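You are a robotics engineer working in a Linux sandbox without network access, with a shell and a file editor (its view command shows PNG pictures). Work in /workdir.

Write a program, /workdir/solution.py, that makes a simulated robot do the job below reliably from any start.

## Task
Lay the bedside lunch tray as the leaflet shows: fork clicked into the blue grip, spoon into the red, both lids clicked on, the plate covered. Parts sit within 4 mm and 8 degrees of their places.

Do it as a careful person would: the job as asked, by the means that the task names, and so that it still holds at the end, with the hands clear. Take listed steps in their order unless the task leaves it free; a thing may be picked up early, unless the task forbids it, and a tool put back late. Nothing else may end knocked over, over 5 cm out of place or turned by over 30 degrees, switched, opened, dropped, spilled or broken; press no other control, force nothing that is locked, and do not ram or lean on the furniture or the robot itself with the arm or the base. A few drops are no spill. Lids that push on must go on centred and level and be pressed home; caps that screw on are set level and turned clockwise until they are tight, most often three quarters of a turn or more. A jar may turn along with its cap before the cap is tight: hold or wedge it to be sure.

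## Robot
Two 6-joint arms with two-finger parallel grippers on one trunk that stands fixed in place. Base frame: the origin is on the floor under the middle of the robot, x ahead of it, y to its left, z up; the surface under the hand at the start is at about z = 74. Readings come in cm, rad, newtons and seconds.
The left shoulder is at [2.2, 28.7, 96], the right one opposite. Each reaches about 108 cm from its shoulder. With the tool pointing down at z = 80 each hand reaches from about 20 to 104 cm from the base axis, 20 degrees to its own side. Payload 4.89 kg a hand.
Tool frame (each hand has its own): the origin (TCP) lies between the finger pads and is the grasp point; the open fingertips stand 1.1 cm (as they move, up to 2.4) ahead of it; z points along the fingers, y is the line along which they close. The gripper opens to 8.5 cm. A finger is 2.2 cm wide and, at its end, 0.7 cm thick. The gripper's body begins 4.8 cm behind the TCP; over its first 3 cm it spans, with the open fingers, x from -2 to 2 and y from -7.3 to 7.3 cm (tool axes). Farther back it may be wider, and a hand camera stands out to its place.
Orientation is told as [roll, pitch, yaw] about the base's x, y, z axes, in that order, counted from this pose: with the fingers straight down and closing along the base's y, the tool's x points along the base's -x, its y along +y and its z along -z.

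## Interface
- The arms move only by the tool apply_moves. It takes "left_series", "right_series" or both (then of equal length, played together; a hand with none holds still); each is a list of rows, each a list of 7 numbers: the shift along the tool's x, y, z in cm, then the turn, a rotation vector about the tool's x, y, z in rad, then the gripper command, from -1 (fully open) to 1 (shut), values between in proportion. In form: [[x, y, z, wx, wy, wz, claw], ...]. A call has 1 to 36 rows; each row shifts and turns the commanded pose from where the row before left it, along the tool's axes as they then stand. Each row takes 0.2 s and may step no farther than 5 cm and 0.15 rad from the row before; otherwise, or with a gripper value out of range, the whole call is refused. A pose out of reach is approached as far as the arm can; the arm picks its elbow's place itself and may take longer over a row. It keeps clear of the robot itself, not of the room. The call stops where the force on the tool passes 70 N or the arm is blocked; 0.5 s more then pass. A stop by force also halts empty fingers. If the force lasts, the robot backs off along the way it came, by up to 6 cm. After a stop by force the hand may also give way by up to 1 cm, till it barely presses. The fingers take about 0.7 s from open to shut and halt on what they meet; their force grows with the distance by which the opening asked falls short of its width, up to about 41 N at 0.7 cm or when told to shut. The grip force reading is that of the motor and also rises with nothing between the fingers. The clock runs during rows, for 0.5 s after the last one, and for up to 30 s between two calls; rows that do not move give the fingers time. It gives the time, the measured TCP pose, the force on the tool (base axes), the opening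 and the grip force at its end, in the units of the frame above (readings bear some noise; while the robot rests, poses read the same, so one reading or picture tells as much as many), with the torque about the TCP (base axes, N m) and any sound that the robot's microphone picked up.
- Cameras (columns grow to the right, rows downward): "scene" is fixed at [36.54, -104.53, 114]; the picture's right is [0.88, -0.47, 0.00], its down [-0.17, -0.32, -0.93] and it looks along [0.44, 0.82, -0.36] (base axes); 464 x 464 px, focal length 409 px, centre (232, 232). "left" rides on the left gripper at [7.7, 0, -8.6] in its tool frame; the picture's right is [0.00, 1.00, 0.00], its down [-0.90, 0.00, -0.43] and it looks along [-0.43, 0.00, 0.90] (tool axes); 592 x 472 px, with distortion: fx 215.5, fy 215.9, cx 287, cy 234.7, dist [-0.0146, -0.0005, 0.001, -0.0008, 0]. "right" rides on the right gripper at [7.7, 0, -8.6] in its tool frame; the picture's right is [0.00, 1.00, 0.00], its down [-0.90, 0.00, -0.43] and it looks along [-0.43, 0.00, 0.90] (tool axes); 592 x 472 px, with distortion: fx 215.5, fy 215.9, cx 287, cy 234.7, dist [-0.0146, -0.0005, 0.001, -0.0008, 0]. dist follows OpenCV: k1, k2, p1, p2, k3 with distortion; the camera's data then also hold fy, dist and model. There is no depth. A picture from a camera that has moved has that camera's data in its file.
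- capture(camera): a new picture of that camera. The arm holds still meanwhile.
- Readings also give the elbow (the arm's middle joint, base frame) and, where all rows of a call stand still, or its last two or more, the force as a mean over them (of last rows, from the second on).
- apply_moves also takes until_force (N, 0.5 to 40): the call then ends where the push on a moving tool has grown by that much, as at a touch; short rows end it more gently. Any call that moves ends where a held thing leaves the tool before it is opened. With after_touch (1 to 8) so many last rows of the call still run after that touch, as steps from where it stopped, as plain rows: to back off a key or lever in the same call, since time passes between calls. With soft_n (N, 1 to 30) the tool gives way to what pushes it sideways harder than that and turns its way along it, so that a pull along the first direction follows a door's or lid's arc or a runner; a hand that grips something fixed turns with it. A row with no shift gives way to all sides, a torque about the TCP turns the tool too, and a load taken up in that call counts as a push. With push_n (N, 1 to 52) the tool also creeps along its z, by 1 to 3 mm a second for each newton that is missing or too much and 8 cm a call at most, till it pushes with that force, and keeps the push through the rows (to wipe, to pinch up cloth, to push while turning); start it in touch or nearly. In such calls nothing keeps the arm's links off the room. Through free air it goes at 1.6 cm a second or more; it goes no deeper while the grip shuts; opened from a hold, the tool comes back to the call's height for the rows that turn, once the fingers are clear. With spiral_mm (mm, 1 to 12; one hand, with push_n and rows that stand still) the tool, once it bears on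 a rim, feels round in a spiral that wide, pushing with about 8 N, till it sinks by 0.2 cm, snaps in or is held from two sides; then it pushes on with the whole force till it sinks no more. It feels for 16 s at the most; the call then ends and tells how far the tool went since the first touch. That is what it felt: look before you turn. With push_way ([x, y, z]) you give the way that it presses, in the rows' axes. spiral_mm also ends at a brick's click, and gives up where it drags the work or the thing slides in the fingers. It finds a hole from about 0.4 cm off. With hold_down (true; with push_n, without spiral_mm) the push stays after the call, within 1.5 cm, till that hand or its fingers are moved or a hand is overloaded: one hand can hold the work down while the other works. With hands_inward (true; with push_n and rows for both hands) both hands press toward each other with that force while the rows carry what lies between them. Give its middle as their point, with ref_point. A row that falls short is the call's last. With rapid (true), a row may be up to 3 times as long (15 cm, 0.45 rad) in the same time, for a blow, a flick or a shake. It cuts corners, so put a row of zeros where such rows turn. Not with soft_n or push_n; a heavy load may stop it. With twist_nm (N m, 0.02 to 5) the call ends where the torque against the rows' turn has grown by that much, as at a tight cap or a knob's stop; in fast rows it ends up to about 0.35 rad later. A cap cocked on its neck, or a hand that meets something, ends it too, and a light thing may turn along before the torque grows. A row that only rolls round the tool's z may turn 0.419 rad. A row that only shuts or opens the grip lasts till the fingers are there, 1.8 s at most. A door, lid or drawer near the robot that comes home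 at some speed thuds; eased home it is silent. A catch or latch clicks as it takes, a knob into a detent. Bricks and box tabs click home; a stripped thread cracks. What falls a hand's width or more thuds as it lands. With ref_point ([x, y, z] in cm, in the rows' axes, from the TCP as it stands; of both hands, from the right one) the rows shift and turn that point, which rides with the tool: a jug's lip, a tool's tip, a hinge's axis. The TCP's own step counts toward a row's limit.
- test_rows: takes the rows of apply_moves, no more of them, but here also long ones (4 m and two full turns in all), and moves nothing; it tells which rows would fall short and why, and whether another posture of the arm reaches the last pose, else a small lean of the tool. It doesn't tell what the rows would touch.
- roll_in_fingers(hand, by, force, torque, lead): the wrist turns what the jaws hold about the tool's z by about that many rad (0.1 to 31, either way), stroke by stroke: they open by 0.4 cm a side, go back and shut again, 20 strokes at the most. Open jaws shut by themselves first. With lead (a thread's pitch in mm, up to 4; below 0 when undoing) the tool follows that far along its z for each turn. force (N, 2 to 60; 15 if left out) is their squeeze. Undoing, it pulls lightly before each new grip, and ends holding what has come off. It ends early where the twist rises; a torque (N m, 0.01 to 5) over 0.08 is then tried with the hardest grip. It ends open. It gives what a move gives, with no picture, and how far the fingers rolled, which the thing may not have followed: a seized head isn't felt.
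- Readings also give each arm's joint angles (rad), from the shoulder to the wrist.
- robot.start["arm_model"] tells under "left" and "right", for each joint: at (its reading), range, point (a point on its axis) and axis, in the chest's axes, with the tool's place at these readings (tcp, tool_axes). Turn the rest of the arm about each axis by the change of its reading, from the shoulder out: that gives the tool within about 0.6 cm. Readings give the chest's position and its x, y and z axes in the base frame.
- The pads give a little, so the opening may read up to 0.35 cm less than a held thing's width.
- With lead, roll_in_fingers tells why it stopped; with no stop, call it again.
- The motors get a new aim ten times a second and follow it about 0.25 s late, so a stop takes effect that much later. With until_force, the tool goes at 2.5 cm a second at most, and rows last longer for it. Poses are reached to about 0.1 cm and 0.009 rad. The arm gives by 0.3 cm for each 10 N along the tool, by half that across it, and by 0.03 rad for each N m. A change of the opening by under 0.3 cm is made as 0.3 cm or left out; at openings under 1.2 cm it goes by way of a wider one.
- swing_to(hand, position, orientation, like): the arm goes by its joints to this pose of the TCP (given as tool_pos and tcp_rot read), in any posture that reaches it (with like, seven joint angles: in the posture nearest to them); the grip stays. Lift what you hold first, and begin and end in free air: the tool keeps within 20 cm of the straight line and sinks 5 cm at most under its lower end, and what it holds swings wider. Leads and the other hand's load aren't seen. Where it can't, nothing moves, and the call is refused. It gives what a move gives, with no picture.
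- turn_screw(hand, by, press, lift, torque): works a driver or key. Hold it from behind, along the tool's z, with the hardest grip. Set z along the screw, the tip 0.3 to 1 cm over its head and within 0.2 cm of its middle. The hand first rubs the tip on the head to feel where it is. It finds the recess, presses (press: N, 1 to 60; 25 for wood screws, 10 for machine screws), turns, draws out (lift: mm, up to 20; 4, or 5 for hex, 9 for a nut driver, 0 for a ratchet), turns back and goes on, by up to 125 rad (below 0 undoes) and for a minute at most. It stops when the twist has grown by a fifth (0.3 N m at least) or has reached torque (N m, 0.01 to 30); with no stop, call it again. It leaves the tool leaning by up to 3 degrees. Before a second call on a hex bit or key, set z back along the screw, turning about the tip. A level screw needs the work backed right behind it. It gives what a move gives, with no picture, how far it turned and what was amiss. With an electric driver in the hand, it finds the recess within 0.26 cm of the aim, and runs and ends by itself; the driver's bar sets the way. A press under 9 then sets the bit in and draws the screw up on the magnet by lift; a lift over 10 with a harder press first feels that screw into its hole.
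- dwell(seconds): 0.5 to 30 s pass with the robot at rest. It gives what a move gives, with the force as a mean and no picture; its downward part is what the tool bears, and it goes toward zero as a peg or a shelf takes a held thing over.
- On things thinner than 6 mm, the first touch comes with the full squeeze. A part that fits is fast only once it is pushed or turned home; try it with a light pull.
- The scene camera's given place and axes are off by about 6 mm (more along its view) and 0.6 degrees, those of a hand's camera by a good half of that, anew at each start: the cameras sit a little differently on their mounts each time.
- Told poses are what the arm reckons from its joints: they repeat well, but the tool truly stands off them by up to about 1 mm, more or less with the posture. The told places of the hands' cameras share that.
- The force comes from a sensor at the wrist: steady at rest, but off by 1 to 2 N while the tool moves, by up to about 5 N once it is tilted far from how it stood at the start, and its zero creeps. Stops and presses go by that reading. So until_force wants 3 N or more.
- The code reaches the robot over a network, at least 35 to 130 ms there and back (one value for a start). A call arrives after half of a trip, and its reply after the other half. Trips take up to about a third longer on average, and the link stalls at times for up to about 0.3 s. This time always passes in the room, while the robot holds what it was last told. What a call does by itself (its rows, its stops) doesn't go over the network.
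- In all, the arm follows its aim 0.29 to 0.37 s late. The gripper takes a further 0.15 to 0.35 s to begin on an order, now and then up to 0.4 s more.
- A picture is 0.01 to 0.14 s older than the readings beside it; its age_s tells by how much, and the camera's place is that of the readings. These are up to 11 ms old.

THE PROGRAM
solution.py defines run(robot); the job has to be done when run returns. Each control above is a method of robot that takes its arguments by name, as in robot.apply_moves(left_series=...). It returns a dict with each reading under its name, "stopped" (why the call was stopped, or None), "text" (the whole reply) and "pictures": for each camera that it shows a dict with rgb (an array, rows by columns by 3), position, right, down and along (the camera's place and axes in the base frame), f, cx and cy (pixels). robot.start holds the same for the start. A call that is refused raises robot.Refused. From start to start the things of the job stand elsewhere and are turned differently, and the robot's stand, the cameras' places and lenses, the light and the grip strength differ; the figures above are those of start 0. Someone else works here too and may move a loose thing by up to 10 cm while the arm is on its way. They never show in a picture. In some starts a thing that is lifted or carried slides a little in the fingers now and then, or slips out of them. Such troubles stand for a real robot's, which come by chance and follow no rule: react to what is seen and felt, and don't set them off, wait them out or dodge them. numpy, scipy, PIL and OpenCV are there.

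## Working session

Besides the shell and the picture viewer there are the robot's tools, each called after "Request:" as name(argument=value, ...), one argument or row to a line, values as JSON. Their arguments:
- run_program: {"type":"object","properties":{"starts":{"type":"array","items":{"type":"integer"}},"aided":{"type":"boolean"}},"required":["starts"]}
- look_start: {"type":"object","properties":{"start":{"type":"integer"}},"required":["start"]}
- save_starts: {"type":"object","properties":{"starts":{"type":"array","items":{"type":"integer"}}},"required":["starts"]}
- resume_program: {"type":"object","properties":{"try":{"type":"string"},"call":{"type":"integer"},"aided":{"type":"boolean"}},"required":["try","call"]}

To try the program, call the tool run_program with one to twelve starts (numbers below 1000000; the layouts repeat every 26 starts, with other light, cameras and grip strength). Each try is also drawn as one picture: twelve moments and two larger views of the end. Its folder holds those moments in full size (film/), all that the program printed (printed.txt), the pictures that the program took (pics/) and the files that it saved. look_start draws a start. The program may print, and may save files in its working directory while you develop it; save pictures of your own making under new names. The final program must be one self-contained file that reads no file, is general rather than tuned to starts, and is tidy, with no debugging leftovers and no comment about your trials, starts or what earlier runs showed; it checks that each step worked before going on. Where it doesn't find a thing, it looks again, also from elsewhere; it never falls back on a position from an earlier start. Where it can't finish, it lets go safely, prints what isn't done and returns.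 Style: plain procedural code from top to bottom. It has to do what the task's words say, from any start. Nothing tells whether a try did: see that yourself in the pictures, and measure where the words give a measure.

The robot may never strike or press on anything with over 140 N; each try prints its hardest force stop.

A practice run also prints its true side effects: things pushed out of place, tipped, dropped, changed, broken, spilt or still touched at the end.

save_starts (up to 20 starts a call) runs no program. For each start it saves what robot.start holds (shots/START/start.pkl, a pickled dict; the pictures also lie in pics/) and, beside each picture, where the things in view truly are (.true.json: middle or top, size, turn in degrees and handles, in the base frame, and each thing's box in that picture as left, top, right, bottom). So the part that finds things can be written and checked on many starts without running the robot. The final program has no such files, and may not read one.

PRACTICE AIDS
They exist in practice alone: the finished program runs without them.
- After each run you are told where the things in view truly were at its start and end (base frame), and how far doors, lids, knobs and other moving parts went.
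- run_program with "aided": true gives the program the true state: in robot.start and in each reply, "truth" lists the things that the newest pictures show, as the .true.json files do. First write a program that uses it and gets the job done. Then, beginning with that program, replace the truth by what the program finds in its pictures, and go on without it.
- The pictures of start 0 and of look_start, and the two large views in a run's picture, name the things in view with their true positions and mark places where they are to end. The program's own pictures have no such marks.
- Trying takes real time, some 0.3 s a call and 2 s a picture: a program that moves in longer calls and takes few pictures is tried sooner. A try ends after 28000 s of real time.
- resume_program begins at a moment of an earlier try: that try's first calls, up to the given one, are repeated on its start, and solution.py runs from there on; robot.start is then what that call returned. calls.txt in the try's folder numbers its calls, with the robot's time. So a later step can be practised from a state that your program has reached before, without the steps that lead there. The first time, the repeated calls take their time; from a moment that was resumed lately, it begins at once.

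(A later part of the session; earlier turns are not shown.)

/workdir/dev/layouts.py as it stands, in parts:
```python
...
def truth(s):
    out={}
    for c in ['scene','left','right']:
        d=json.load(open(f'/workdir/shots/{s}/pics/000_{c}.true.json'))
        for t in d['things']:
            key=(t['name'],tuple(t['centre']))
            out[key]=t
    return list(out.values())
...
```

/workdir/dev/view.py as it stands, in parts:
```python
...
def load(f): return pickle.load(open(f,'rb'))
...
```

View /workdir/tmp/a.png

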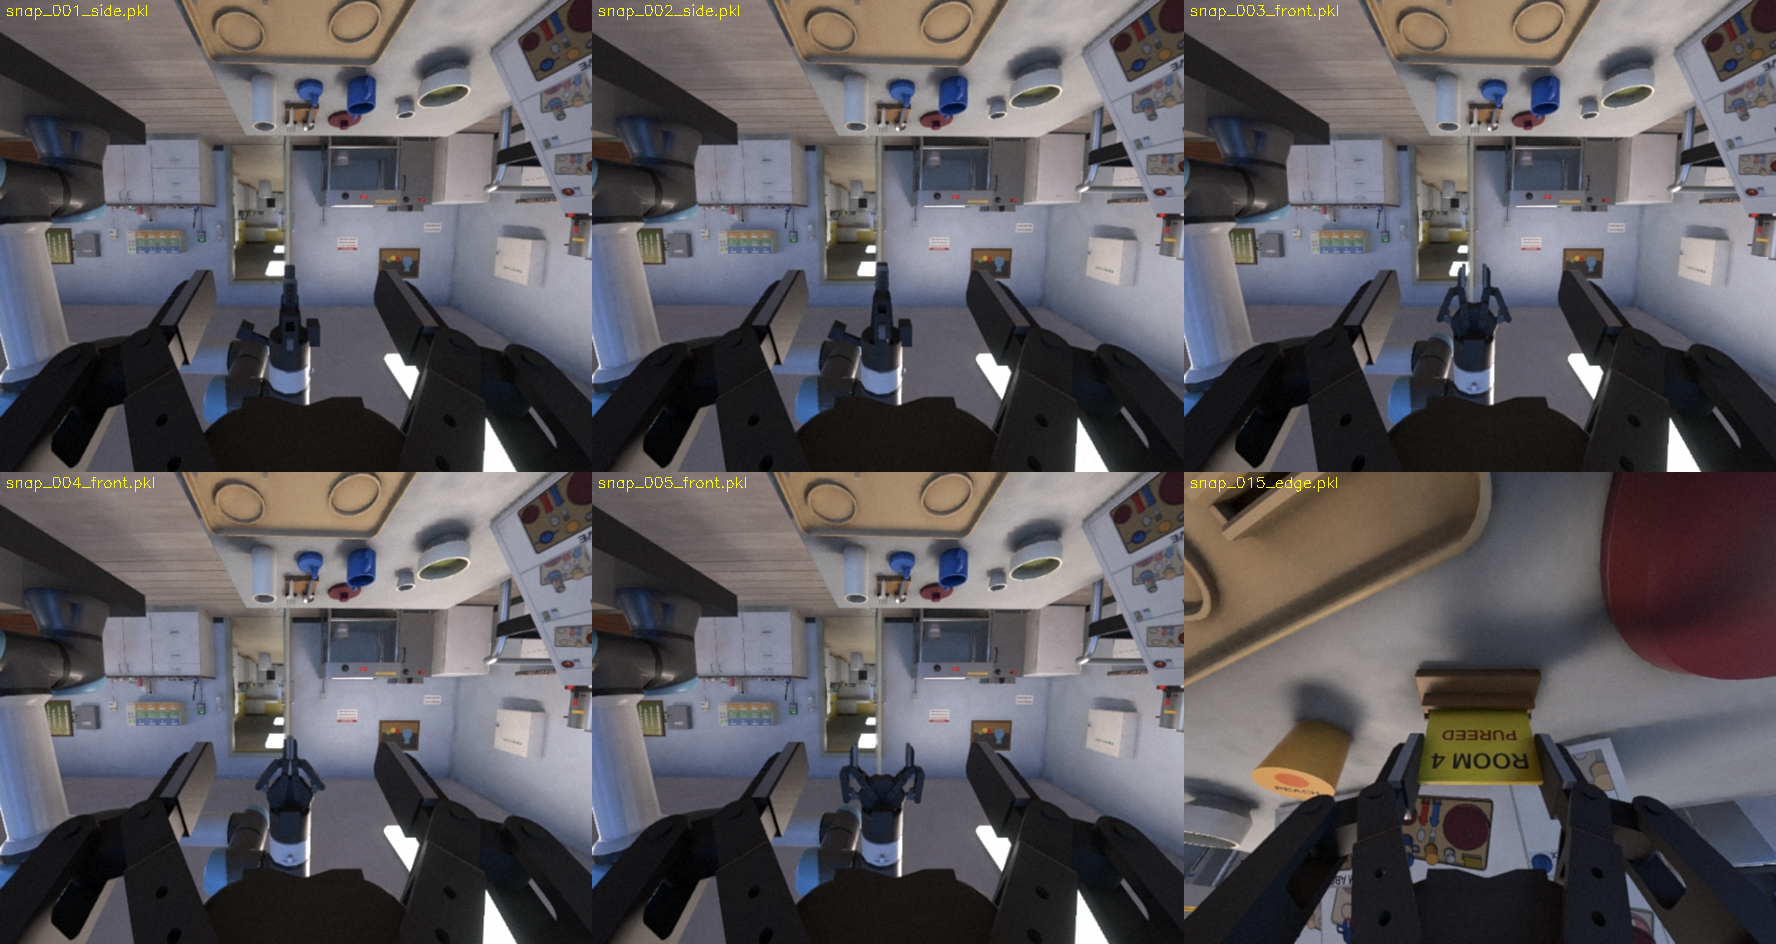

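```bash
cd /workdir; ls; ls dev runs; wc -l dev/*; cat dev/base1.py
```

```text
dev
pics
runs
shots
solution.py
start0
tmp
dev:
base0.py
base1.py
fit0.py
fit1.py
fitfing.py
geo.py
layouts.py
meas.py
pr.sh
view.py

runs:
002_start1
004_start0
005_start12
006_start12
007_start12
008_start12
009_start12
010_start12
011_start12
012_start12
013_start12
014_start12
015_start12
016_start12
017_start12
018_start12
   38 dev/base0.py
   51 dev/base1.py
   60 dev/fit0.py
   31 dev/fit1.py
   49 dev/fitfing.py
   36 dev/geo.py
   31 dev/layouts.py
   19 dev/meas.py
    2 dev/pr.sh
   22 dev/view.py
  339 total
import numpy as np, cv2, pickle, time
from scipy.spatial.transform import Rotation as Rot
R0=np.diag([-1.,1.,-1.]); D=np.pi/180
def rot(a): return Rot.from_euler('xyz',a).as_matrix()@R0
S={}
def init(robot):
    S.update(robot=robot,last=robot.start,n=0,cmd={},claw={})
    for h in('left','right'):
        S['cmd'][h]=meas(h); w=robot.start[h+'_grip_width']; S['claw'][h]=1 if robot.start[h+'_grip_force']>10 else max(-1,1-w/4.25)
def meas(h):
    r=S['last']; return np.r_[r[h+'_tool_pos'],r[h+'_tcp_rot']]
def P(x,y,z,pitch=0,yaw=0): return np.array([x,y,z,0,pitch*D,yaw*D])
def things():
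    return {t['name']+str(i if 'grip' in t['name'] else ''):t for i,t in enumerate(S['last'].get('truth',[]))}
def show(*names):
    for t in S['truth']:
        if any(n in t['name'] for n in names): print('   TRUTH',{k:v for k,v in t.items() if k not in('box','size')})
def call(h,rows,**kw):
    S['last']=r=S['robot'].apply_moves(**{h+'_series':[[float(v) for v in x] for x in rows]},**kw)
    extra=[l for l in r['text'].split('\n') if not l.startswith(('t:','left_','right_','chest','left j','right j'))]
    if r.get('truth'): S['truth']=r['truth']
    return r,extra
def go(h,q,step=4.0,turn=0.14,hold=1,quiet=False,**kw):
    q=np.array(q,float); a=S['cmd'][h]
    n=int(max(1,np.ceil(np.linalg.norm(q[:3]-a[:3])/step),np.ceil(np.linalg.norm(q[3:]-a[3:])/turn)))
    Q=np.linspace(a,q,n+1); rows=[]
    for u,v in zip(Q,Q[1:]):
        R=rot(u[3:]); rows.append([*(R.T@(v[:3]-u[:3])),*Rot.from_matrix(R.T@rot(v[3:])).as_rotvec(),S['claw'][h]])
    if not kw: rows+=[[0]*6+[S['claw'][h]]]*hold
    for i in range(0,len(rows),36):
        r,extra=call(h,rows[i:i+36],**kw)
        if r['stopped']:break
    m=meas(h); m[5]+=2*np.pi*np.round((q[5]-m[5])/2/np.pi)
    S['cmd'][h]=m if r['stopped'] or np.linalg.norm(m[:3]-q[:3])>0.5 else q
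    if not quiet or r['stopped']: print(h,r['t'],'go',q[:3].round(2),'err',(m-q)[:3].round(2),(m-q)[3:].round(3),'F',r[h+'_wrist_force'],'T',r[h+'_torque'],'w',r[h+'_grip_width'],r[h+'_grip_force'],r['stopped'],extra)
    return r
def by(h,dx=0,dy=0,dz=0,**kw): return go(h,S['cmd'][h]+[dx,dy,dz,0,0,0],**kw)
def grip(h,w):
    S['claw'][h]=float(np.clip(1-w/4.25,-1,1)); r,extra=call(h,[[0]*6+[S['claw'][h]]]*2)
    print(h,r['t'],'grip',w,'->',r[h+'_grip_width'],r[h+'_grip_force'],'F',r[h+'_wrist_force'],'dev',(meas(h)-S['cmd'][h]).round(2),r['stopped'],extra)
def still(h,n=2,**kw):
    r,extra=call(h,[[0]*6+[S['claw'][h]]]*n,**kw)
    print(h,r['t'],'still',meas(h).round(3),'F',r[h+'_wrist_force'],'T',r[h+'_torque'],'w',r[h+'_grip_width'],r['stopped'],extra); return r
def snap(c,name=None):
    r=S['robot'].capture(camera=c); p=r['pictures'][c]; S['n']+=1; S['truth']=r.get('truth',[])
    pickle.dump((p,{k:v for k,v in r.items() if k!='pictures'},{k:v for k,v in S['last'].items() if k!='pictures'}),open(f"snap_{S['n']:03d}_{name or c}.pkl",'wb'))
    return p
TR=(61.316,-6.848,-92.066)
def tray(u,v):
    a=TR[2]*D; return np.array([TR[0]+u*np.cos(a)-v*np.sin(a),TR[1]+u*np.sin(a)+v*np.cos(a)])
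TY=TR[2]+90
```

```bash
cd /workdir; cat dev/geo.py dev/fit0.py dev/layouts.py dev/view.py
```

```text
import numpy as np, cv2, pickle, glob
from scipy.spatial.transform import Rotation as Rot
def load(f): return pickle.load(open(f,'rb'))
def camof(p,mount=np.zeros(6)):
    A=np.array([p['right'],p['down'],p['along']],float).T
    U,_,V=np.linalg.svd(A); A=U@V
    return dict(c=np.array(p['position'],float)+A@mount[:3],A=A@Rot.from_rotvec(mount[3:]).as_matrix(),f=np.array([p['f'],p.get('fy',p['f'])]),o=np.array([p['cx'],p['cy']]),d=np.array(p.get('dist',[0]*5),float),rgb=p['rgb'])
def project(c,P):
    q=(np.asarray(P,float)-c['c'])@c['A']; z=np.maximum(q[...,2],1e-3)
    x=q[...,0]/z;y=q[...,1]/z; r2=np.minimum(x*x+y*y,6); k1,k2,p1,p2,k3=c['d']
    g=1+r2*(k1+r2*(k2+r2*k3))
    return np.stack([x*g+2*p1*x*y+p2*(r2+2*x*x),y*g+p1*(r2+2*y*y)+2*p2*x*y],-1)*c['f']+c['o']
def rays(c,uv):
    t=(np.asarray(uv,float)-c['o'])/c['f']; x,y=t[...,0].copy(),t[...,1].copy(); k1,k2,p1,p2,k3=c['d']
    for _ in range(8):
        r2=x*x+y*y; g=1+r2*(k1+r2*(k2+r2*k3))
        x,y=(t[...,0]-2*p1*x*y-p2*(r2+2*x*x))/g,(t[...,1]-p1*(r2+2*y*y)-2*p2*x*y)/g
    return np.stack([x,y,np.ones_like(x)],-1)@c['A'].T
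def onplane(c,uv,z):
    r=rays(c,uv); return c['c']+r*((z-c['c'][2])/r[...,2])[...,None]
def frame(x,y,yaw,z=74):
    return np.array([x,y,z],float),Rot.from_euler('z',yaw,degrees=True).as_matrix()
def ortho(c,fr,z,xr,yr,res=20,grid=True,gain=1.3):
    xs=np.arange(xr[0],xr[1],1/res); ys=np.arange(yr[1],yr[0],-1/res)
    X,Y=np.meshgrid(xs,ys); P=np.stack([X,Y,0*X+z],-1)@fr[1].T+fr[0]
    uv=project(c,P).astype(np.float32)
    im=cv2.remap(c['rgb'][:,:,::-1],uv[...,0],uv[...,1],cv2.INTER_CUBIC)
    im=np.clip(im*gain,0,255).astype(np.uint8)
    if grid:
        for x in range(int(np.ceil(xr[0])),int(xr[1])+1):
            for y in range(int(np.ceil(yr[0])),int(yr[1])+1):
                cv2.circle(im,(int(round((x-xr[0])*res)),int(round((yr[1]-y)*res))),1,(255,255,0) if (x%5 or y%5) else (0,0,255),-1)
            if x%(2 if res<35 else 1)==0: cv2.putText(im,str(x),(int((x-xr[0])*res)-5,12),0,0.4,(0,255,0))
        for y in range(int(np.ceil(yr[0])),int(yr[1])+1):
            if y%(2 if res<35 else 1)==0: cv2.putText(im,str(y),(0,int((yr[1]-y)*res)+4),0,0.4,(0,255,0))
    return im
import sys; sys.path.insert(0,'/workdir/dev')
from geo import *
from scipy.optimize import least_squares
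from scipy.ndimage import gaussian_filter1d
MASK=np.zeros((472,592),np.uint8)
cv2.fillPoly(MASK,[np.array([(0,385),(75,328),(140,312),(180,258),(218,258),(218,300),(192,365),(215,385),(228,372),(350,372),(362,385),(385,365),(355,300),(355,258),(394,258),(435,312),(500,328),(592,395),(592,472),(0,472)])],1)
MASK[:3]=1;MASK[:,:3]=1;MASK[:,-3:]=1
def profile(c,P,T,reach,half=2):
    uv=project(c,P); t=project(c,P+0.01*T)-uv; t/=np.linalg.norm(t,axis=1)[:,None]; n=np.stack([t[:,1],-t[:,0]],1)
    s=np.arange(-reach,reach+.01,0.5); a=np.arange(-half,half+1)
    g=(uv[:,None,None]+s[None,:,None,None]*n[:,None,None]+a[None,None,:,None]*t[:,None,None]).astype(np.float32).reshape(len(P),-1,2)
    v=cv2.remap(c['rgb'].astype(np.float32),g[...,0],g[...,1],cv2.INTER_LINEAR).reshape(len(P),len(s),len(a),3).mean(2)
    ok=cv2.remap(MASK,g[...,0],g[...,1],cv2.INTER_NEAREST,borderValue=1).max(1)==0
    return uv,n,s,v,ok
def peak(R,s):
    i=np.argmax(R[:,1:-1],1)+1; k=np.arange(len(R)); a,b,c=R[k,i-1],R[k,i],R[k,i+1]
    good=(b>=a)&(b>=c)
    return s[i]+0.25*(a-c)/np.minimum(a-2*b+c,-1e-9),b*good
def circle(u,v,z,r,n):
    a=np.arange(n)*2*np.pi/n
    return np.stack([u+r*np.cos(a),v+r*np.sin(a),0*a+z],1),np.stack([-np.sin(a),np.cos(a),0*a],1)
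def model(m):
    out=[]
    for i in range(5): out.append(('ridge',*circle(m[3*i],m[3*i+1],m[15],m[3*i+2],60 if i==0 else 36)))
    a,b,z=m[16:19]; t=np.linspace(-1,1,40)
    for p,q in(((a,-b+2.5),(a,b-2.5)),((a-2.5,b),(-a+2.5,b)),((-a,b-2.5),(-a,-b+2.5)),((-a+2.5,-b),(-3,-b)),((12,-b),(a-2.5,-b))):
        n=int(np.hypot(p[0]-q[0],p[1]-q[1])*1.2) if 0 else 24
        P=np.linspace([*p,z],[*q,z],n); out.append(('edge',P,np.tile((P[-1]-P[0])/np.linalg.norm(P[-1]-P[0]),(n,1))))
    return out
if __name__=='__main__':
    fs=sorted(glob.glob('runs/007_start12/snap*.pkl'))+sorted(glob.glob('runs/006_start12/snap*.pkl'))[:2]
    pics=[load(f)[0] for f in fs]; hand=[0]*8+[1]*8+[0]*2
    m0=np.array([-10.5,-4.2,6.4,15,-8.3,3.35,12.7,7.5,3.25,1.3,9.6,2.65,-6,9.6,2.1,0.9,20,14,1.6])
    x=np.r_[np.zeros(12),61.3,-6.6,-92,m0]
    def world(x):
        o,R=frame(*x[12:15]); return [(k,P@R.T+o,T@R.T) for k,P,T in model(x[15:])]
    for reach in(9,6,4,3,3):
        obs=[]
        for p,h in zip(pics,hand):
            c=camof(p,x[6*h:6*h+6]); o=[]
            for k,P,T in world(x):
                uv,n,s,v,ok=profile(c,P,T,reach+3)
                if k=='ridge':
                    R=-gaussian_filter1d(np.log(v.sum(2)+10),2.6,axis=1,order=2,mode='nearest')
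                else:
                    R=gaussian_filter1d((v[...,0]-v[...,2])/(v.sum(2)+30),2,axis=1,order=1,mode='nearest')
                d,w=peak(R[:,5:-5],s[5:-5])
                w=np.clip(w/(0.006 if k=='ridge' else 0.01),0,1)*ok
                o.append((uv+d[:,None]*n,n,w))
            obs.append([np.concatenate(a) for a in zip(*o)])
        def res(x):
            P=np.concatenate([a[1] for a in world(x)])
            return np.concatenate([((project(camof(p,x[6*h:6*h+6]),P)-q)*n).sum(1)*w for p,h,(q,n,w) in zip(pics,hand,obs)])
        sol=least_squares(res,x,loss='cauchy',f_scale=max(0.5,reach/6),x_scale='jac'); x=sol.x
        r=res(x); print(reach,np.median(np.abs(r[r!=0])),np.round(x[:15],4),np.round(x[15:],3),sep='\n ')
    ims=[]
    for p,h,(q,n,w) in zip(pics,hand,obs):
        c=camof(p,x[6*h:6*h+6]); P=np.concatenate([a[1] for a in world(x)]); e=((project(c,P)-q)*n).sum(1)
        print(h,np.round(np.median(np.abs(e[w>.5])),2),end='; ')
    pickle.dump(x,open('tmp/cal12.pkl','wb'))
import json,glob,pickle,numpy as np,cv2
def truth(s):
    out={}
    for c in ['scene','left','right']:
        d=json.load(open(f'/workdir/shots/{s}/pics/000_{c}.true.json'))
        for t in d['things']:
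            key=(t['name'],tuple(t['centre']))
            out[key]=t
    return list(out.values())
if __name__=='__main__':
    tiles=[]
    for s in range(26):
        T=truth(s)
        d=pickle.load(open(f'/workdir/shots/{s}/start.pkl','rb'))
        im=np.full((330,600,3),255,np.uint8)
        P=lambda x,y:(int(300-y*3.5),int(330-(x-35)*3.5))
        for t in T:
            x,y,z=t['centre']; sx,sy,sz=t['size']
            if t['tilt']>45: sy=sz
            a=np.radians(t['yaw']); u=np.array([np.cos(a),np.sin(a)]); v=np.array([-u[1],u[0]])
            if abs(sx-sy)<0.01: cv2.circle(im,P(x,y),int(sx/2*3.5),(0,0,0))
            else:
                pts=np.array([P(*(np.array([x,y])+i*u*sx/2+j*v*sy/2)) for i,j in[(1,1),(1,-1),(-1,-1),(-1,1)]])
                cv2.polylines(im,[pts],True,(0,0,0))
            cv2.putText(im,''.join(w[:2] for w in t['name'].split()),P(x,y),0,0.35,(0,0,255))
        cv2.putText(im,f'{s} n={len(T)}',(5,20),0,0.6,(255,0,0))
        tiles.append(im)
        print(s,len(T),d['left_tool_pos'],d['right_tool_pos'],d['pictures']['scene']['position'],[(t['centre'],t['yaw'],t['size']) for t in T if 'tray' in t['name']])
    tiles.append(tiles[0]*0)
    for k in range(3):
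        cv2.imwrite(f'/workdir/tmp/lay{k}.png',np.vstack([np.hstack(tiles[k*9+i*3:k*9+i*3+3]) for i in range(3)]))
import sys,pickle,cv2,numpy as np,glob
def load(f): return pickle.load(open(f,'rb'))
if __name__=='__main__':
    fs=sys.argv[2:]; sc=float(sys.argv[1])
    ims=[]
    for f in fs:
        im=cv2.imread(f) if f.endswith('png') else load(f)[0]['rgb'][:,:,::-1].copy()
        im=cv2.resize(im,(int(592*sc),int(472*sc)),interpolation=cv2.INTER_CUBIC if sc>1 else cv2.INTER_AREA)
        cv2.putText(im,f.split('/')[-1],(5,15),0,0.5,(0,255,255))
        ims.append(im)
    nc=min(len(ims),max(1,int(1800/(592*sc))))
    while len(ims)%nc: ims.append(ims[0]*0)
    cv2.imwrite('/workdir/tmp/a.png',np.vstack([np.hstack(ims[i:i+nc]) for i in range(0,len(ims),nc)]))
def crop(f,x0,y0,w,h,sc,gain=1.3):
    im=load(f)[0]['rgb'][y0:y0+h,x0:x0+w,::-1] if isinstance(f,str) else f[y0:y0+h,x0:x0+w,::-1]
    return np.clip(cv2.resize(im,None,fx=sc,fy=sc,interpolation=cv2.INTER_CUBIC)*gain,0,255).astype(np.uint8)
def grid(ims,nc,out='/workdir/tmp/a.png'):
    ims=list(ims)
    H=max(i.shape[0] for i in ims);W=max(i.shape[1] for i in ims)
    ims=[cv2.copyMakeBorder(i,0,H-i.shape[0],0,W-i.shape[1],0) for i in ims]
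    while len(ims)%nc: ims.append(ims[0]*0)
    cv2.imwrite(out,np.vstack([np.hstack(ims[i:i+nc]) for i in range(0,len(ims),nc)]))
```

```bash
cd /workdir; cat dev/fit1.py dev/fitfing.py dev/meas.py dev/pr.sh; python3 - <<'E'
import sys; sys.path.insert(0,'dev')
from layouts import truth
import pickle,json
for t in truth(12): print(t)
d=pickle.load(open('shots/12/start.pkl','rb'))
print(d.keys()); print(d['arm_model']); print({k:(v if k!='rgb' else v.shape) for k,v in d['pictures']['left'].items()})
print(d['text'])
E
ls runs/013_start12 runs/013_start12/* | head -120
```

```text
import sys; sys.path.insert(0,'/workdir/dev')
from fit0 import *
from base0 import rpy2R
a=np.arcsin(0.4303)
def viatool(p,l,hn,k=1):
    R=rpy2R(l[hn+'_tcp_rot']); t=np.array(l[hn+'_tool_pos'])
    q=dict(position=t+R@[7.685,0,-8.566],right=R@[0,1,0],down=R@[-np.cos(a),0,-np.sin(a)],along=R@[-np.sin(a),0,np.cos(a)])
    return {**p,**{n:k*v+(1-k)*np.array(p[n]) for n,v in q.items()}}
fs=sorted(glob.glob('runs/007_start12/snap*.pkl'))+sorted(glob.glob('runs/006_start12/snap*.pkl'))[:2]
hand=[0]*8+[1]*8+[0]*2
L=[load(f) for f in fs]
x0=load('tmp/cal12.pkl')
def world(x):
    o,R=frame(*x[12:15]); return [(k,P@R.T+o,T@R.T) for k,P,T in model(x[15:])]
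pics=[l[0] for l in L]
obs=[]
for p,h in zip(pics,hand):
    c=camof(p,x0[6*h:6*h+6]); o=[]
    for k,P,T in world(x0):
        uv,n,s,v,ok=profile(c,P,T,6)
        R=-gaussian_filter1d(np.log(v.sum(2)+10),2.6,axis=1,order=2,mode='nearest') if k=='ridge' else gaussian_filter1d((v[...,0]-v[...,2])/(v.sum(2)+30),2,axis=1,order=1,mode='nearest')
        d,w=peak(R[:,5:-5],s[5:-5]); w=np.clip(w/(0.006 if k=='ridge' else 0.01),0,1)*ok
        o.append((uv+d[:,None]*n,n,w))
    obs.append([np.concatenate(a) for a in zip(*o)])
for kk in(0,0.5,1):
    pics=[viatool(l[0],l[2],['right','left'][h],kk) for l,h in zip(L,hand)]
    def res(x):
        P=np.concatenate([a[1] for a in world(x)])
        return np.concatenate([((project(camof(p,x[6*h:6*h+6]),P)-q)*n).sum(1)*w for p,h,(q,n,w) in zip(pics,hand,obs)])
    x=least_squares(res,x0,loss='cauchy',f_scale=0.5,x_scale='jac').x
    r=res(x); print(kk,np.median(np.abs(r[r!=0])),np.round(x[:15],4).tolist(),np.round(x[15:],3).tolist(),np.round([np.median(np.abs(a[a!=0])) for a in np.split(r,18)],2),sep='\n ')
import sys; sys.path.insert(0,'/workdir/dev')
from fit0 import *
import fit0
fit0.MASK[3:-3,3:-3]=0
from scipy.sparse import lil_matrix
a=np.arcsin(0.4303)
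NOM=dict(position=np.array([7.685,0,-8.566]),right=[0,1,0],down=[-np.cos(a),0,-np.sin(a)],along=[-np.sin(a),0,np.cos(a)])
def toolcam(p,m): return camof({**p,**NOM},m)
pics=[load(f'shots/{s}/start.pkl')['pictures'][h] for s in range(26) for h in('left','right')]
c=toolcam(pics[0],np.zeros(6))
def back(u,v,ax,val):
    r=rays(c,np.array([u,v],float)); return c['c']+r*(val-c['c'][ax])/r[ax]
# left finger in picture (y<0); bright side on the normal's plus side
L=[((195,267.5,0,1.1),(204,267.5,0,1.1)),((207,272,1,-4.25),(210.5,288,1,-4.25)),((208.5,303,0,-1.1),(187,351,0,-1.1)),
   ((149,316,0,0.7),(170,285,0,0.7)),((8,401,0,1.1),(48,355,0,1.1)),((176,367,0,1.9),(190,400,0,1.9)),((237,383,0,3.0),(258,383,0,3.0))]
E0=np.array([[back(*e) for e in l] for l in L])
def normals(E):
    out=[]
    for p,q in E:
        n=np.cross(p-c['c'],q-c['c']); out.append(n/np.linalg.norm(n))
    return np.array(out)
N0=normals(E0)
def pts(e):
    E=E0+e.reshape(-1,2,1)*N0[:,None]
    P=[];T=[]
    for p,q in E:
        for s in(1,-1):
            m=np.array([1,s,1]); P.append(np.linspace(p*m,q*m,5)); T.append(np.tile(s*(q-p)*m/np.linalg.norm(q-p),(5,1)))
    return np.concatenate(P),np.concatenate(T),E
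if __name__=='__main__':
    n=len(pics); x=np.zeros(14+6*n)
    for reach in(14,9,5,3,3):
        P,T,E=pts(x[:14]); obs=[]
        for i,p in enumerate(pics):
            uv,nn,s,v,ok=profile(toolcam(p,x[14+6*i:20+6*i]),P,T,reach+3)
            R=gaussian_filter1d(v.mean(2),2,axis=1,order=1,mode='nearest')
            d,w=peak(R[:,5:-5],s[5:-5]); w=np.clip((w-1.5)/3,0,1)*ok
            if reach>9: w[50:]=0
            obs.append((uv+d[:,None]*nn,nn,w))
        def res(x):
            P=pts(x[:14])[0]
            return np.concatenate([np.r_[((project(toolcam(p,x[14+6*i:20+6*i]),P)-q)*nn).sum(1)*w,x[14+6*i:20+6*i]/[.5,.5,.5,.008,.008,.008]] for i,(p,(q,nn,w)) in enumerate(zip(pics,obs))])
        Sp=lil_matrix((76*n,len(x)),dtype=int); Sp[:,:14]=1
        for i in range(n): Sp[76*i:76*i+76,14+6*i:20+6*i]=1
        x=least_squares(res,x,loss='soft_l1' ,f_scale=max(0.5,reach/6),x_scale='jac',jac_sparsity=Sp,max_nfev=40).x
        r=res(x).reshape(n,76)[:,:70]; M=x[14:].reshape(-1,6)
        print(reach,np.round([np.median(np.abs(a[a!=0])) if (a!=0).any() else 0 for a in np.split(r,7,1)],2),np.round(x[:14],2),np.round(M.mean(0),3),np.round(M.std(0),4))
    print(np.round(pts(x[:14])[2],2).reshape(-1,6).tolist()); print(np.round(M[24:26],4))
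    pickle.dump(x,open('tmp/fing.pkl','wb'))
import sys; sys.path.insert(0,'/workdir/dev')
from fit0 import *
from view import grid
X=load('/workdir/tmp/cal12.pkl')
MT={'right':X[:6],'left':X[6:12]}
fs=sorted(glob.glob('/workdir/runs/006_start12/snap*.pkl'))
def C(i): return camof(load(fs[i-1])[0],MT['right' if i<=18 else 'left'])
def fitcircle(c,x,y,z,r):
    q=np.array([x,y,r])
    for reach in(7,4,2):
        P,T=circle(q[0],q[1],z,q[2],72); uv,n,s,v,ok=profile(c,P,T,reach+3,1)
        R=np.linalg.norm(gaussian_filter1d(v,2,axis=1,order=1,mode='nearest'),axis=2)
        d,w=peak(R[:,5:-5],s[5:-5]); w=np.clip(w/3,0,1)*ok
        f=lambda q:((project(c,circle(q[0],q[1],z,q[2],72)[0])-uv-d[:,None]*n)*n).sum(1)*w
        q=least_squares(f,q,loss='cauchy',f_scale=0.5).x
    return np.round(q,2),np.round(np.median(np.abs(f(q))),2)
if __name__=='__main__':
    for nm,i,x,y,z,r in(('spout',11,64.3,-36,75.2,2.8),('holder',12,74.8,-34.9,79,2.9),('beaker',13,54.8,-33.5,83.2,2.45),('bowl',14,89.1,-30.8,78.7,4.2),('cup',15,88.2,-42.3,77,2),('pot',16,83.3,-5.1,78.4,2.6),('grip',19,61.4,41.3,84,1.4),('grip',20,59.9,50.7,84,1.4),('plate',21,56,28,77.2,8.3),('cover',22,78.9,25.4,75.5,8.8)):
        q,e=fitcircle(C(i),x,y,z,r); print(nm,np.round(q-[x,y,r],2),e)
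#!/bin/bash
cat $1/printed.txt | sed -e 's/stopped in row \([0-9]*\).*row.s line[^[]*/STOP \1 /' -e "s/'name': //; s/'centre': //; s/'foot_top_z'/z/" | cut -c1-220
{'name': 'bedside tray', 'centre': [61.3, -6.6, 75.5], 'size': [40.0, 28.0, 2.9], 'yaw': -92.0, 'tilt': 0, 'foot_top_z': [74.0, 76.9], 'box': [299, 147, 533, 286]}
{'name': 'lipped plate', 'centre': [56.0, 28.0, 75.6], 'size': [16.6, 16.6, 3.2], 'yaw': -84.0, 'tilt': 0, 'foot_top_z': [74.0, 77.2], 'box': [535, 156, 604, 245]}
{'name': 'pea soup bowl', 'centre': [89.1, -30.8, 76.3], 'size': [8.4, 8.4, 4.7], 'yaw': 91.0, 'tilt': 0, 'foot_top_z': [74.0, 78.7], 'box': [265, 315, 300, 350]}
{'name': 'two-handled holder', 'centre': [74.8, -34.9, 76.5], 'size': [12.3, 5.8, 5.0], 'yaw': 92.0, 'tilt': 0, 'foot_top_z': [74.0, 79.0], 'box': [235, 268, 291, 303]}
{'name': 'peach dessert pot', 'centre': [83.3, -5.1, 76.2], 'size': [5.2, 5.2, 4.4], 'yaw': 49.0, 'tilt': 0, 'foot_top_z': [74.0, 78.4]}
{'name': 'tablet cup', 'centre': [88.2, -42.3, 75.5], 'size': [4.0, 4.0, 3.0], 'yaw': -13.0, 'tilt': 0, 'foot_top_z': [74.0, 77.0], 'box': [228, 316, 245, 335]}
{'name': 'plate cover', 'centre': [78.9, 25.4, 76.8], 'size': [17.6, 17.6, 5.5], 'yaw': -96.0, 'tilt': 0, 'foot_top_z': [74.0, 79.5], 'box': [475, 260, 558, 322]}
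{'name': 'feeding beaker', 'centre': [54.8, -33.5, 78.6], 'size': [4.9, 4.9, 9.2], 'yaw': -116.0, 'tilt': 0, 'foot_top_z': [74.0, 83.2], 'box': [246, 180, 280, 223]}
{'name': 'diet card', 'centre': [83.8, 8.8, 77.3], 'size': [6.0, 0.4, 5.0], 'yaw': -113.0, 'tilt': 0, 'foot_top_z': [74.8, 79.8], 'box': [434, 307, 466, 329]}
{'name': 'weighted grip', 'centre': [61.4, 41.3, 79.0], 'size': [2.8, 2.8, 10.0], 'yaw': -47.0, 'tilt': 0, 'foot_top_z': [74.0, 84.0]}
{'name': 'weighted grip', 'centre': [59.9, 50.7, 79.0], 'size': [2.8, 2.8, 10.0], 'yaw': -132.0, 'tilt': 0, 'foot_top_z': [74.0, 84.0]}
{'name': 'short fork', 'centre': [60.5, -49.0, 75.8], 'size': [2.5, 0.7, 13.8], 'yaw': 0.0, 'tilt': 90, 'foot_top_z': [75.4, 76.1], 'box': [151, 218, 224, 230]}
{'name': 'short spoon', 'centre': [65.5, -48.7, 75.5], 'size': [3.4, 0.6, 13.2], 'yaw': 0.0, 'tilt': 90, 'foot_top_z': [75.2, 75.8], 'box': [163, 239, 227, 254]}
{'name': 'soup bowl lid', 'centre': [75.3, -50.6, 75.5], 'size': [9.1, 9.1, 3.0], 'yaw': -20.0, 'tilt': 0, 'foot_top_z': [74.0, 77.0], 'box': [176, 263, 217, 292]}
{'name': 'spout lid', 'centre': [64.3, -36.0, 75.7], 'size': [5.6, 5.6, 3.4], 'yaw': 53.0, 'tilt': 0, 'foot_top_z': [74.0, 77.4], 'box': [242, 225, 270, 252]}
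{'name': 'cutlery rest', 'centre': [63.0, -48.3, 74.7], 'size': [10.7, 8.4, 1.5], 'yaw': -90.0, 'tilt': 0, 'foot_top_z': [74.0, 75.4], 'box': [170, 213, 226, 253]}
dict_keys(['stopped', 'text', 't', 'left_tool_pos', 'left_tcp_rot', 'left_wrist_force', 'left_torque', 'left_grip_width', 'left_grip_force', 'left_joint angles', 'left_elbow', 'right_tool_pos', 'right_tcp_rot', 'right_wrist_force', 'right_torque', 'right_grip_width', 'right_grip_force', 'right_joint angles', 'right_elbow', 'chest position', 'chest axes', 'pictures', 'arm_model'])
{'left': {'at': [0.28955, 0.13299, 0.0, 1.58249, 1.71496, 1.5701, 0.28903], 'range': [[-2.96706, 2.96706], [-1.65806, 1.95477], [0.0, 0.0], [0.03491, 2.86234], [-1.15192, 4.76475], [-2.96706, 2.96706], [-3.05433, 3.05433]], 'point': [[6.0, 42.0, 0.0], [2.06, 28.77, 0.0], [2.06, 28.77, 0.0], [11.2, 39.72, 42.12], [48.38, 28.65, 36.48], [44.75, 16.47, 36.48], [54.33, 13.61, 26.47]], 'axis': [[0.0, 0.0, -1.0], [0.2855, 0.9584, 0.0], [0.0, 0.0, 0.0], [0.2855, 0.9584, 0.0], [-0.2855, -0.9584, 0.0], [0.9584, -0.2855, -0.0005], [0.0007, 0.0005, 1.0]], 'slides': [False, False, False, False, False, False, False], 'tcp': [54.32, 13.61, 12.27], 'tool_axes': [[-1.0, 0.0006, 0.0007], [0.0006, 1.0, -0.0005], [-0.0007, -0.0005, -1.0]]}, 'right': {'at': [-0.02251, -0.07383, 0.0, 1.85337, 1.77919, 1.57045, -0.02234], 'range': [[-2.96706, 2.96706], [-1.65806, 1.95477], [0.0, 0.0], [0.03491, 2.86234], [-1.15192, 4.76475], [-2.96706, 2.96706], [-3.05433, 3.05433]], 'point': [[6.0, -42.0, 0.0], [6.31, -28.2, 0.0], [6.31, -28.2, 0.0], [2.88, -41.23, 42.38], [41.22, -42.1, 34.26], [41.51, -29.4, 34.26], [51.5, -29.62, 24.26]], 'axis': [[0.0, 0.0, 1.0], [0.0226, 0.9997, 0.0], [0.0, 0.0, 0.0], [0.0226, 0.9997, 0.0], [-0.0226, -0.9997, 0.0], [-0.9997, 0.0226,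 0.0004], [-0.0004, 0.0004, -1.0]], 'slides': [False, False, False, False, False, False, False], 'tcp': [51.49, -29.62, 10.05], 'tool_axes': [[-1.0, 0.0002, 0.0004], [0.0002, 1.0, 0.0004], [-0.0004, 0.0004, -1.0]]}}
{'position': array([ 46.76,  13.65, 116.86]), 'right': array([ 4.0e-04,  1.0e+00, -2.7e-03]), 'down': array([9.028e-01, 8.000e-04, 4.301e-01]), 'along': array([ 0.4301, -0.0026, -0.9028]), 'f': 215.5, 'cx': 287.0, 'cy': 234.7, 'fy': 215.9, 'dist': array([-0.0146, -0.0005,  0.001 , -0.0008,  0.    ]), 'model': 'radial', 'age_s': 0.051, 'rgb': (472, 592, 3)}
t: 0.0
left_tool_pos: [54.31, 13.61, 108.27]
left_tcp_rot: [0.0, 0.0, 0.0]
left_wrist_force: [0.0, 0.0, 0.0]
left_torque: [0.0, 0.0, 0.0]
left_grip_width: 8.51
left_grip_force: 0.1
left_joint angles: [0.29, 0.133, 0.0, 1.583, 1.716, 1.571, 0.29]
left_elbow: [11.19, 39.7, 138.09]
right_tool_pos: [51.48, -29.62, 106.05]
right_tcp_rot: [0.0, 0.0, 0.0]
right_wrist_force: [0.0, 0.0, 0.0]
right_torque: [0.0, 0.0, 0.0]
right_grip_width: 8.51
right_grip_force: 0.1
right_joint angles: [-0.023, -0.073, 0.0, 1.854, 1.778, 1.571, -0.023]
right_elbow: [2.92, -41.21, 138.41]
chest position: [0.0, -0.01, 96.01]
chest axes: [[1.0, 0.0, 0.0], [0.0, 1.0, 0.0], [0.0, 0.0, 1.0]]
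runs/013_start12/calls.txt
runs/013_start12/film.png
runs/013_start12/printed.txt
runs/013_start12/snap_001_pre.pkl
runs/013_start12/snap_002_held.pkl
runs/013_start12/snap_003_above.pkl
runs/013_start12/snap_004_down.pkl
runs/013_start12/snap_005_after.pkl
runs/013_start12/snap_006_pre.pkl
runs/013_start12/snap_007_held.pkl
runs/013_start12/snap_008_above.pkl
runs/013_start12/snap_009_down.pkl
runs/013_start12/snap_010_after.pkl
runs/013_start12/snap_011_pre.pkl
runs/013_start12/snap_012_held.pkl
runs/013_start12/snap_013_above.pkl
runs/013_start12/snap_014_down.pkl
runs/013_start12/snap_015_after.pkl
runs/013_start12/snap_016_pre.pkl
runs/013_start12/snap_017_held.pkl
runs/013_start12/snap_018_above.pkl
runs/013_start12/snap_019_down.pkl
runs/013_start12/snap_020_after.pkl
runs/013_start12/snap_021_pre.pkl
runs/013_start12/snap_022_held.pkl
runs/013_start12/snap_023_above.pkl
runs/013_start12/snap_024_down.pkl
runs/013_start12/snap_025_after.pkl
runs/013_start12/snap_026_pre.pkl
runs/013_start12/snap_027_held.pkl
runs/013_start12/snap_028_above.pkl
runs/013_start12/snap_029_down.pkl
runs/013_start12/snap_030_after.pkl
runs/013_start12/snap_031_pre.pkl
runs/013_start12/snap_032_held.pkl
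runs/013_start12/snap_033_above.pkl
runs/013_start12/snap_034_down.pkl
runs/013_start12/snap_035_pressed.pkl
runs/013_start12/snap_036_after.pkl
runs/013_start12/snap_037_pre.pkl
runs/013_start12/snap_038_held.pkl
runs/013_start12/snap_039_above.pkl
runs/013_start12/snap_040_down.pkl
runs/013_start12/snap_041_after.pkl
runs/013_start12/snap_042_pre.pkl
runs/013_start12/snap_043_held.pkl
runs/013_start12/snap_044_above.pkl
runs/013_start12/snap_045_down.pkl
runs/013_start12/snap_046_after.pkl
runs/013_start12/snap_047_pre.pkl
runs/013_start12/snap_048_held.pkl
runs/013_start12/snap_049_above.pkl
runs/013_start12/snap_050_down.pkl
runs/013_start12/snap_051_pressed.pkl
runs/013_start12/snap_052_after.pkl
runs/013_start12/solution.py

runs/013_start12:
calls.txt
film
film.png
pics
printed.txt
snap_001_pre.pkl
snap_002_held.pkl
snap_003_above.pkl
snap_004_down.pkl
snap_005_after.pkl
snap_006_pre.pkl
snap_007_held.pkl
snap_008_above.pkl
snap_009_down.pkl
snap_010_after.pkl
snap_011_pre.pkl
snap_012_held.pkl
snap_013_above.pkl
snap_014_down.pkl
snap_015_after.pkl
snap_016_pre.pkl
snap_017_held.pkl
snap_018_above.pkl
snap_019_down.pkl
snap_020_after.pkl
snap_021_pre.pkl
snap_022_held.pkl
snap_023_above.pkl
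snap_024_down.pkl
snap_025_after.pkl
snap_026_pre.pkl
snap_027_held.pkl
snap_028_above.pkl
snap_029_down.pkl
snap_030_after.pkl
snap_031_pre.pkl
snap_032_held.pkl
snap_033_above.pkl
snap_034_down.pkl
snap_035_pressed.pkl
snap_036_after.pkl
snap_037_pre.pkl
snap_038_held.pkl
snap_039_above.pkl
snap_040_down.pkl
snap_041_after.pkl
snap_042_pre.pkl
snap_043_held.pkl
snap_044_above.pkl
snap_045_down.pkl
snap_046_after.pkl
snap_047_pre.pkl
snap_048_held.pkl
snap_049_above.pkl
snap_050_down.pkl
snap_051_pressed.pkl
snap_052_after.pkl
solution.py

runs/013_start12/film:
00_0s.png
01_19s.png
```

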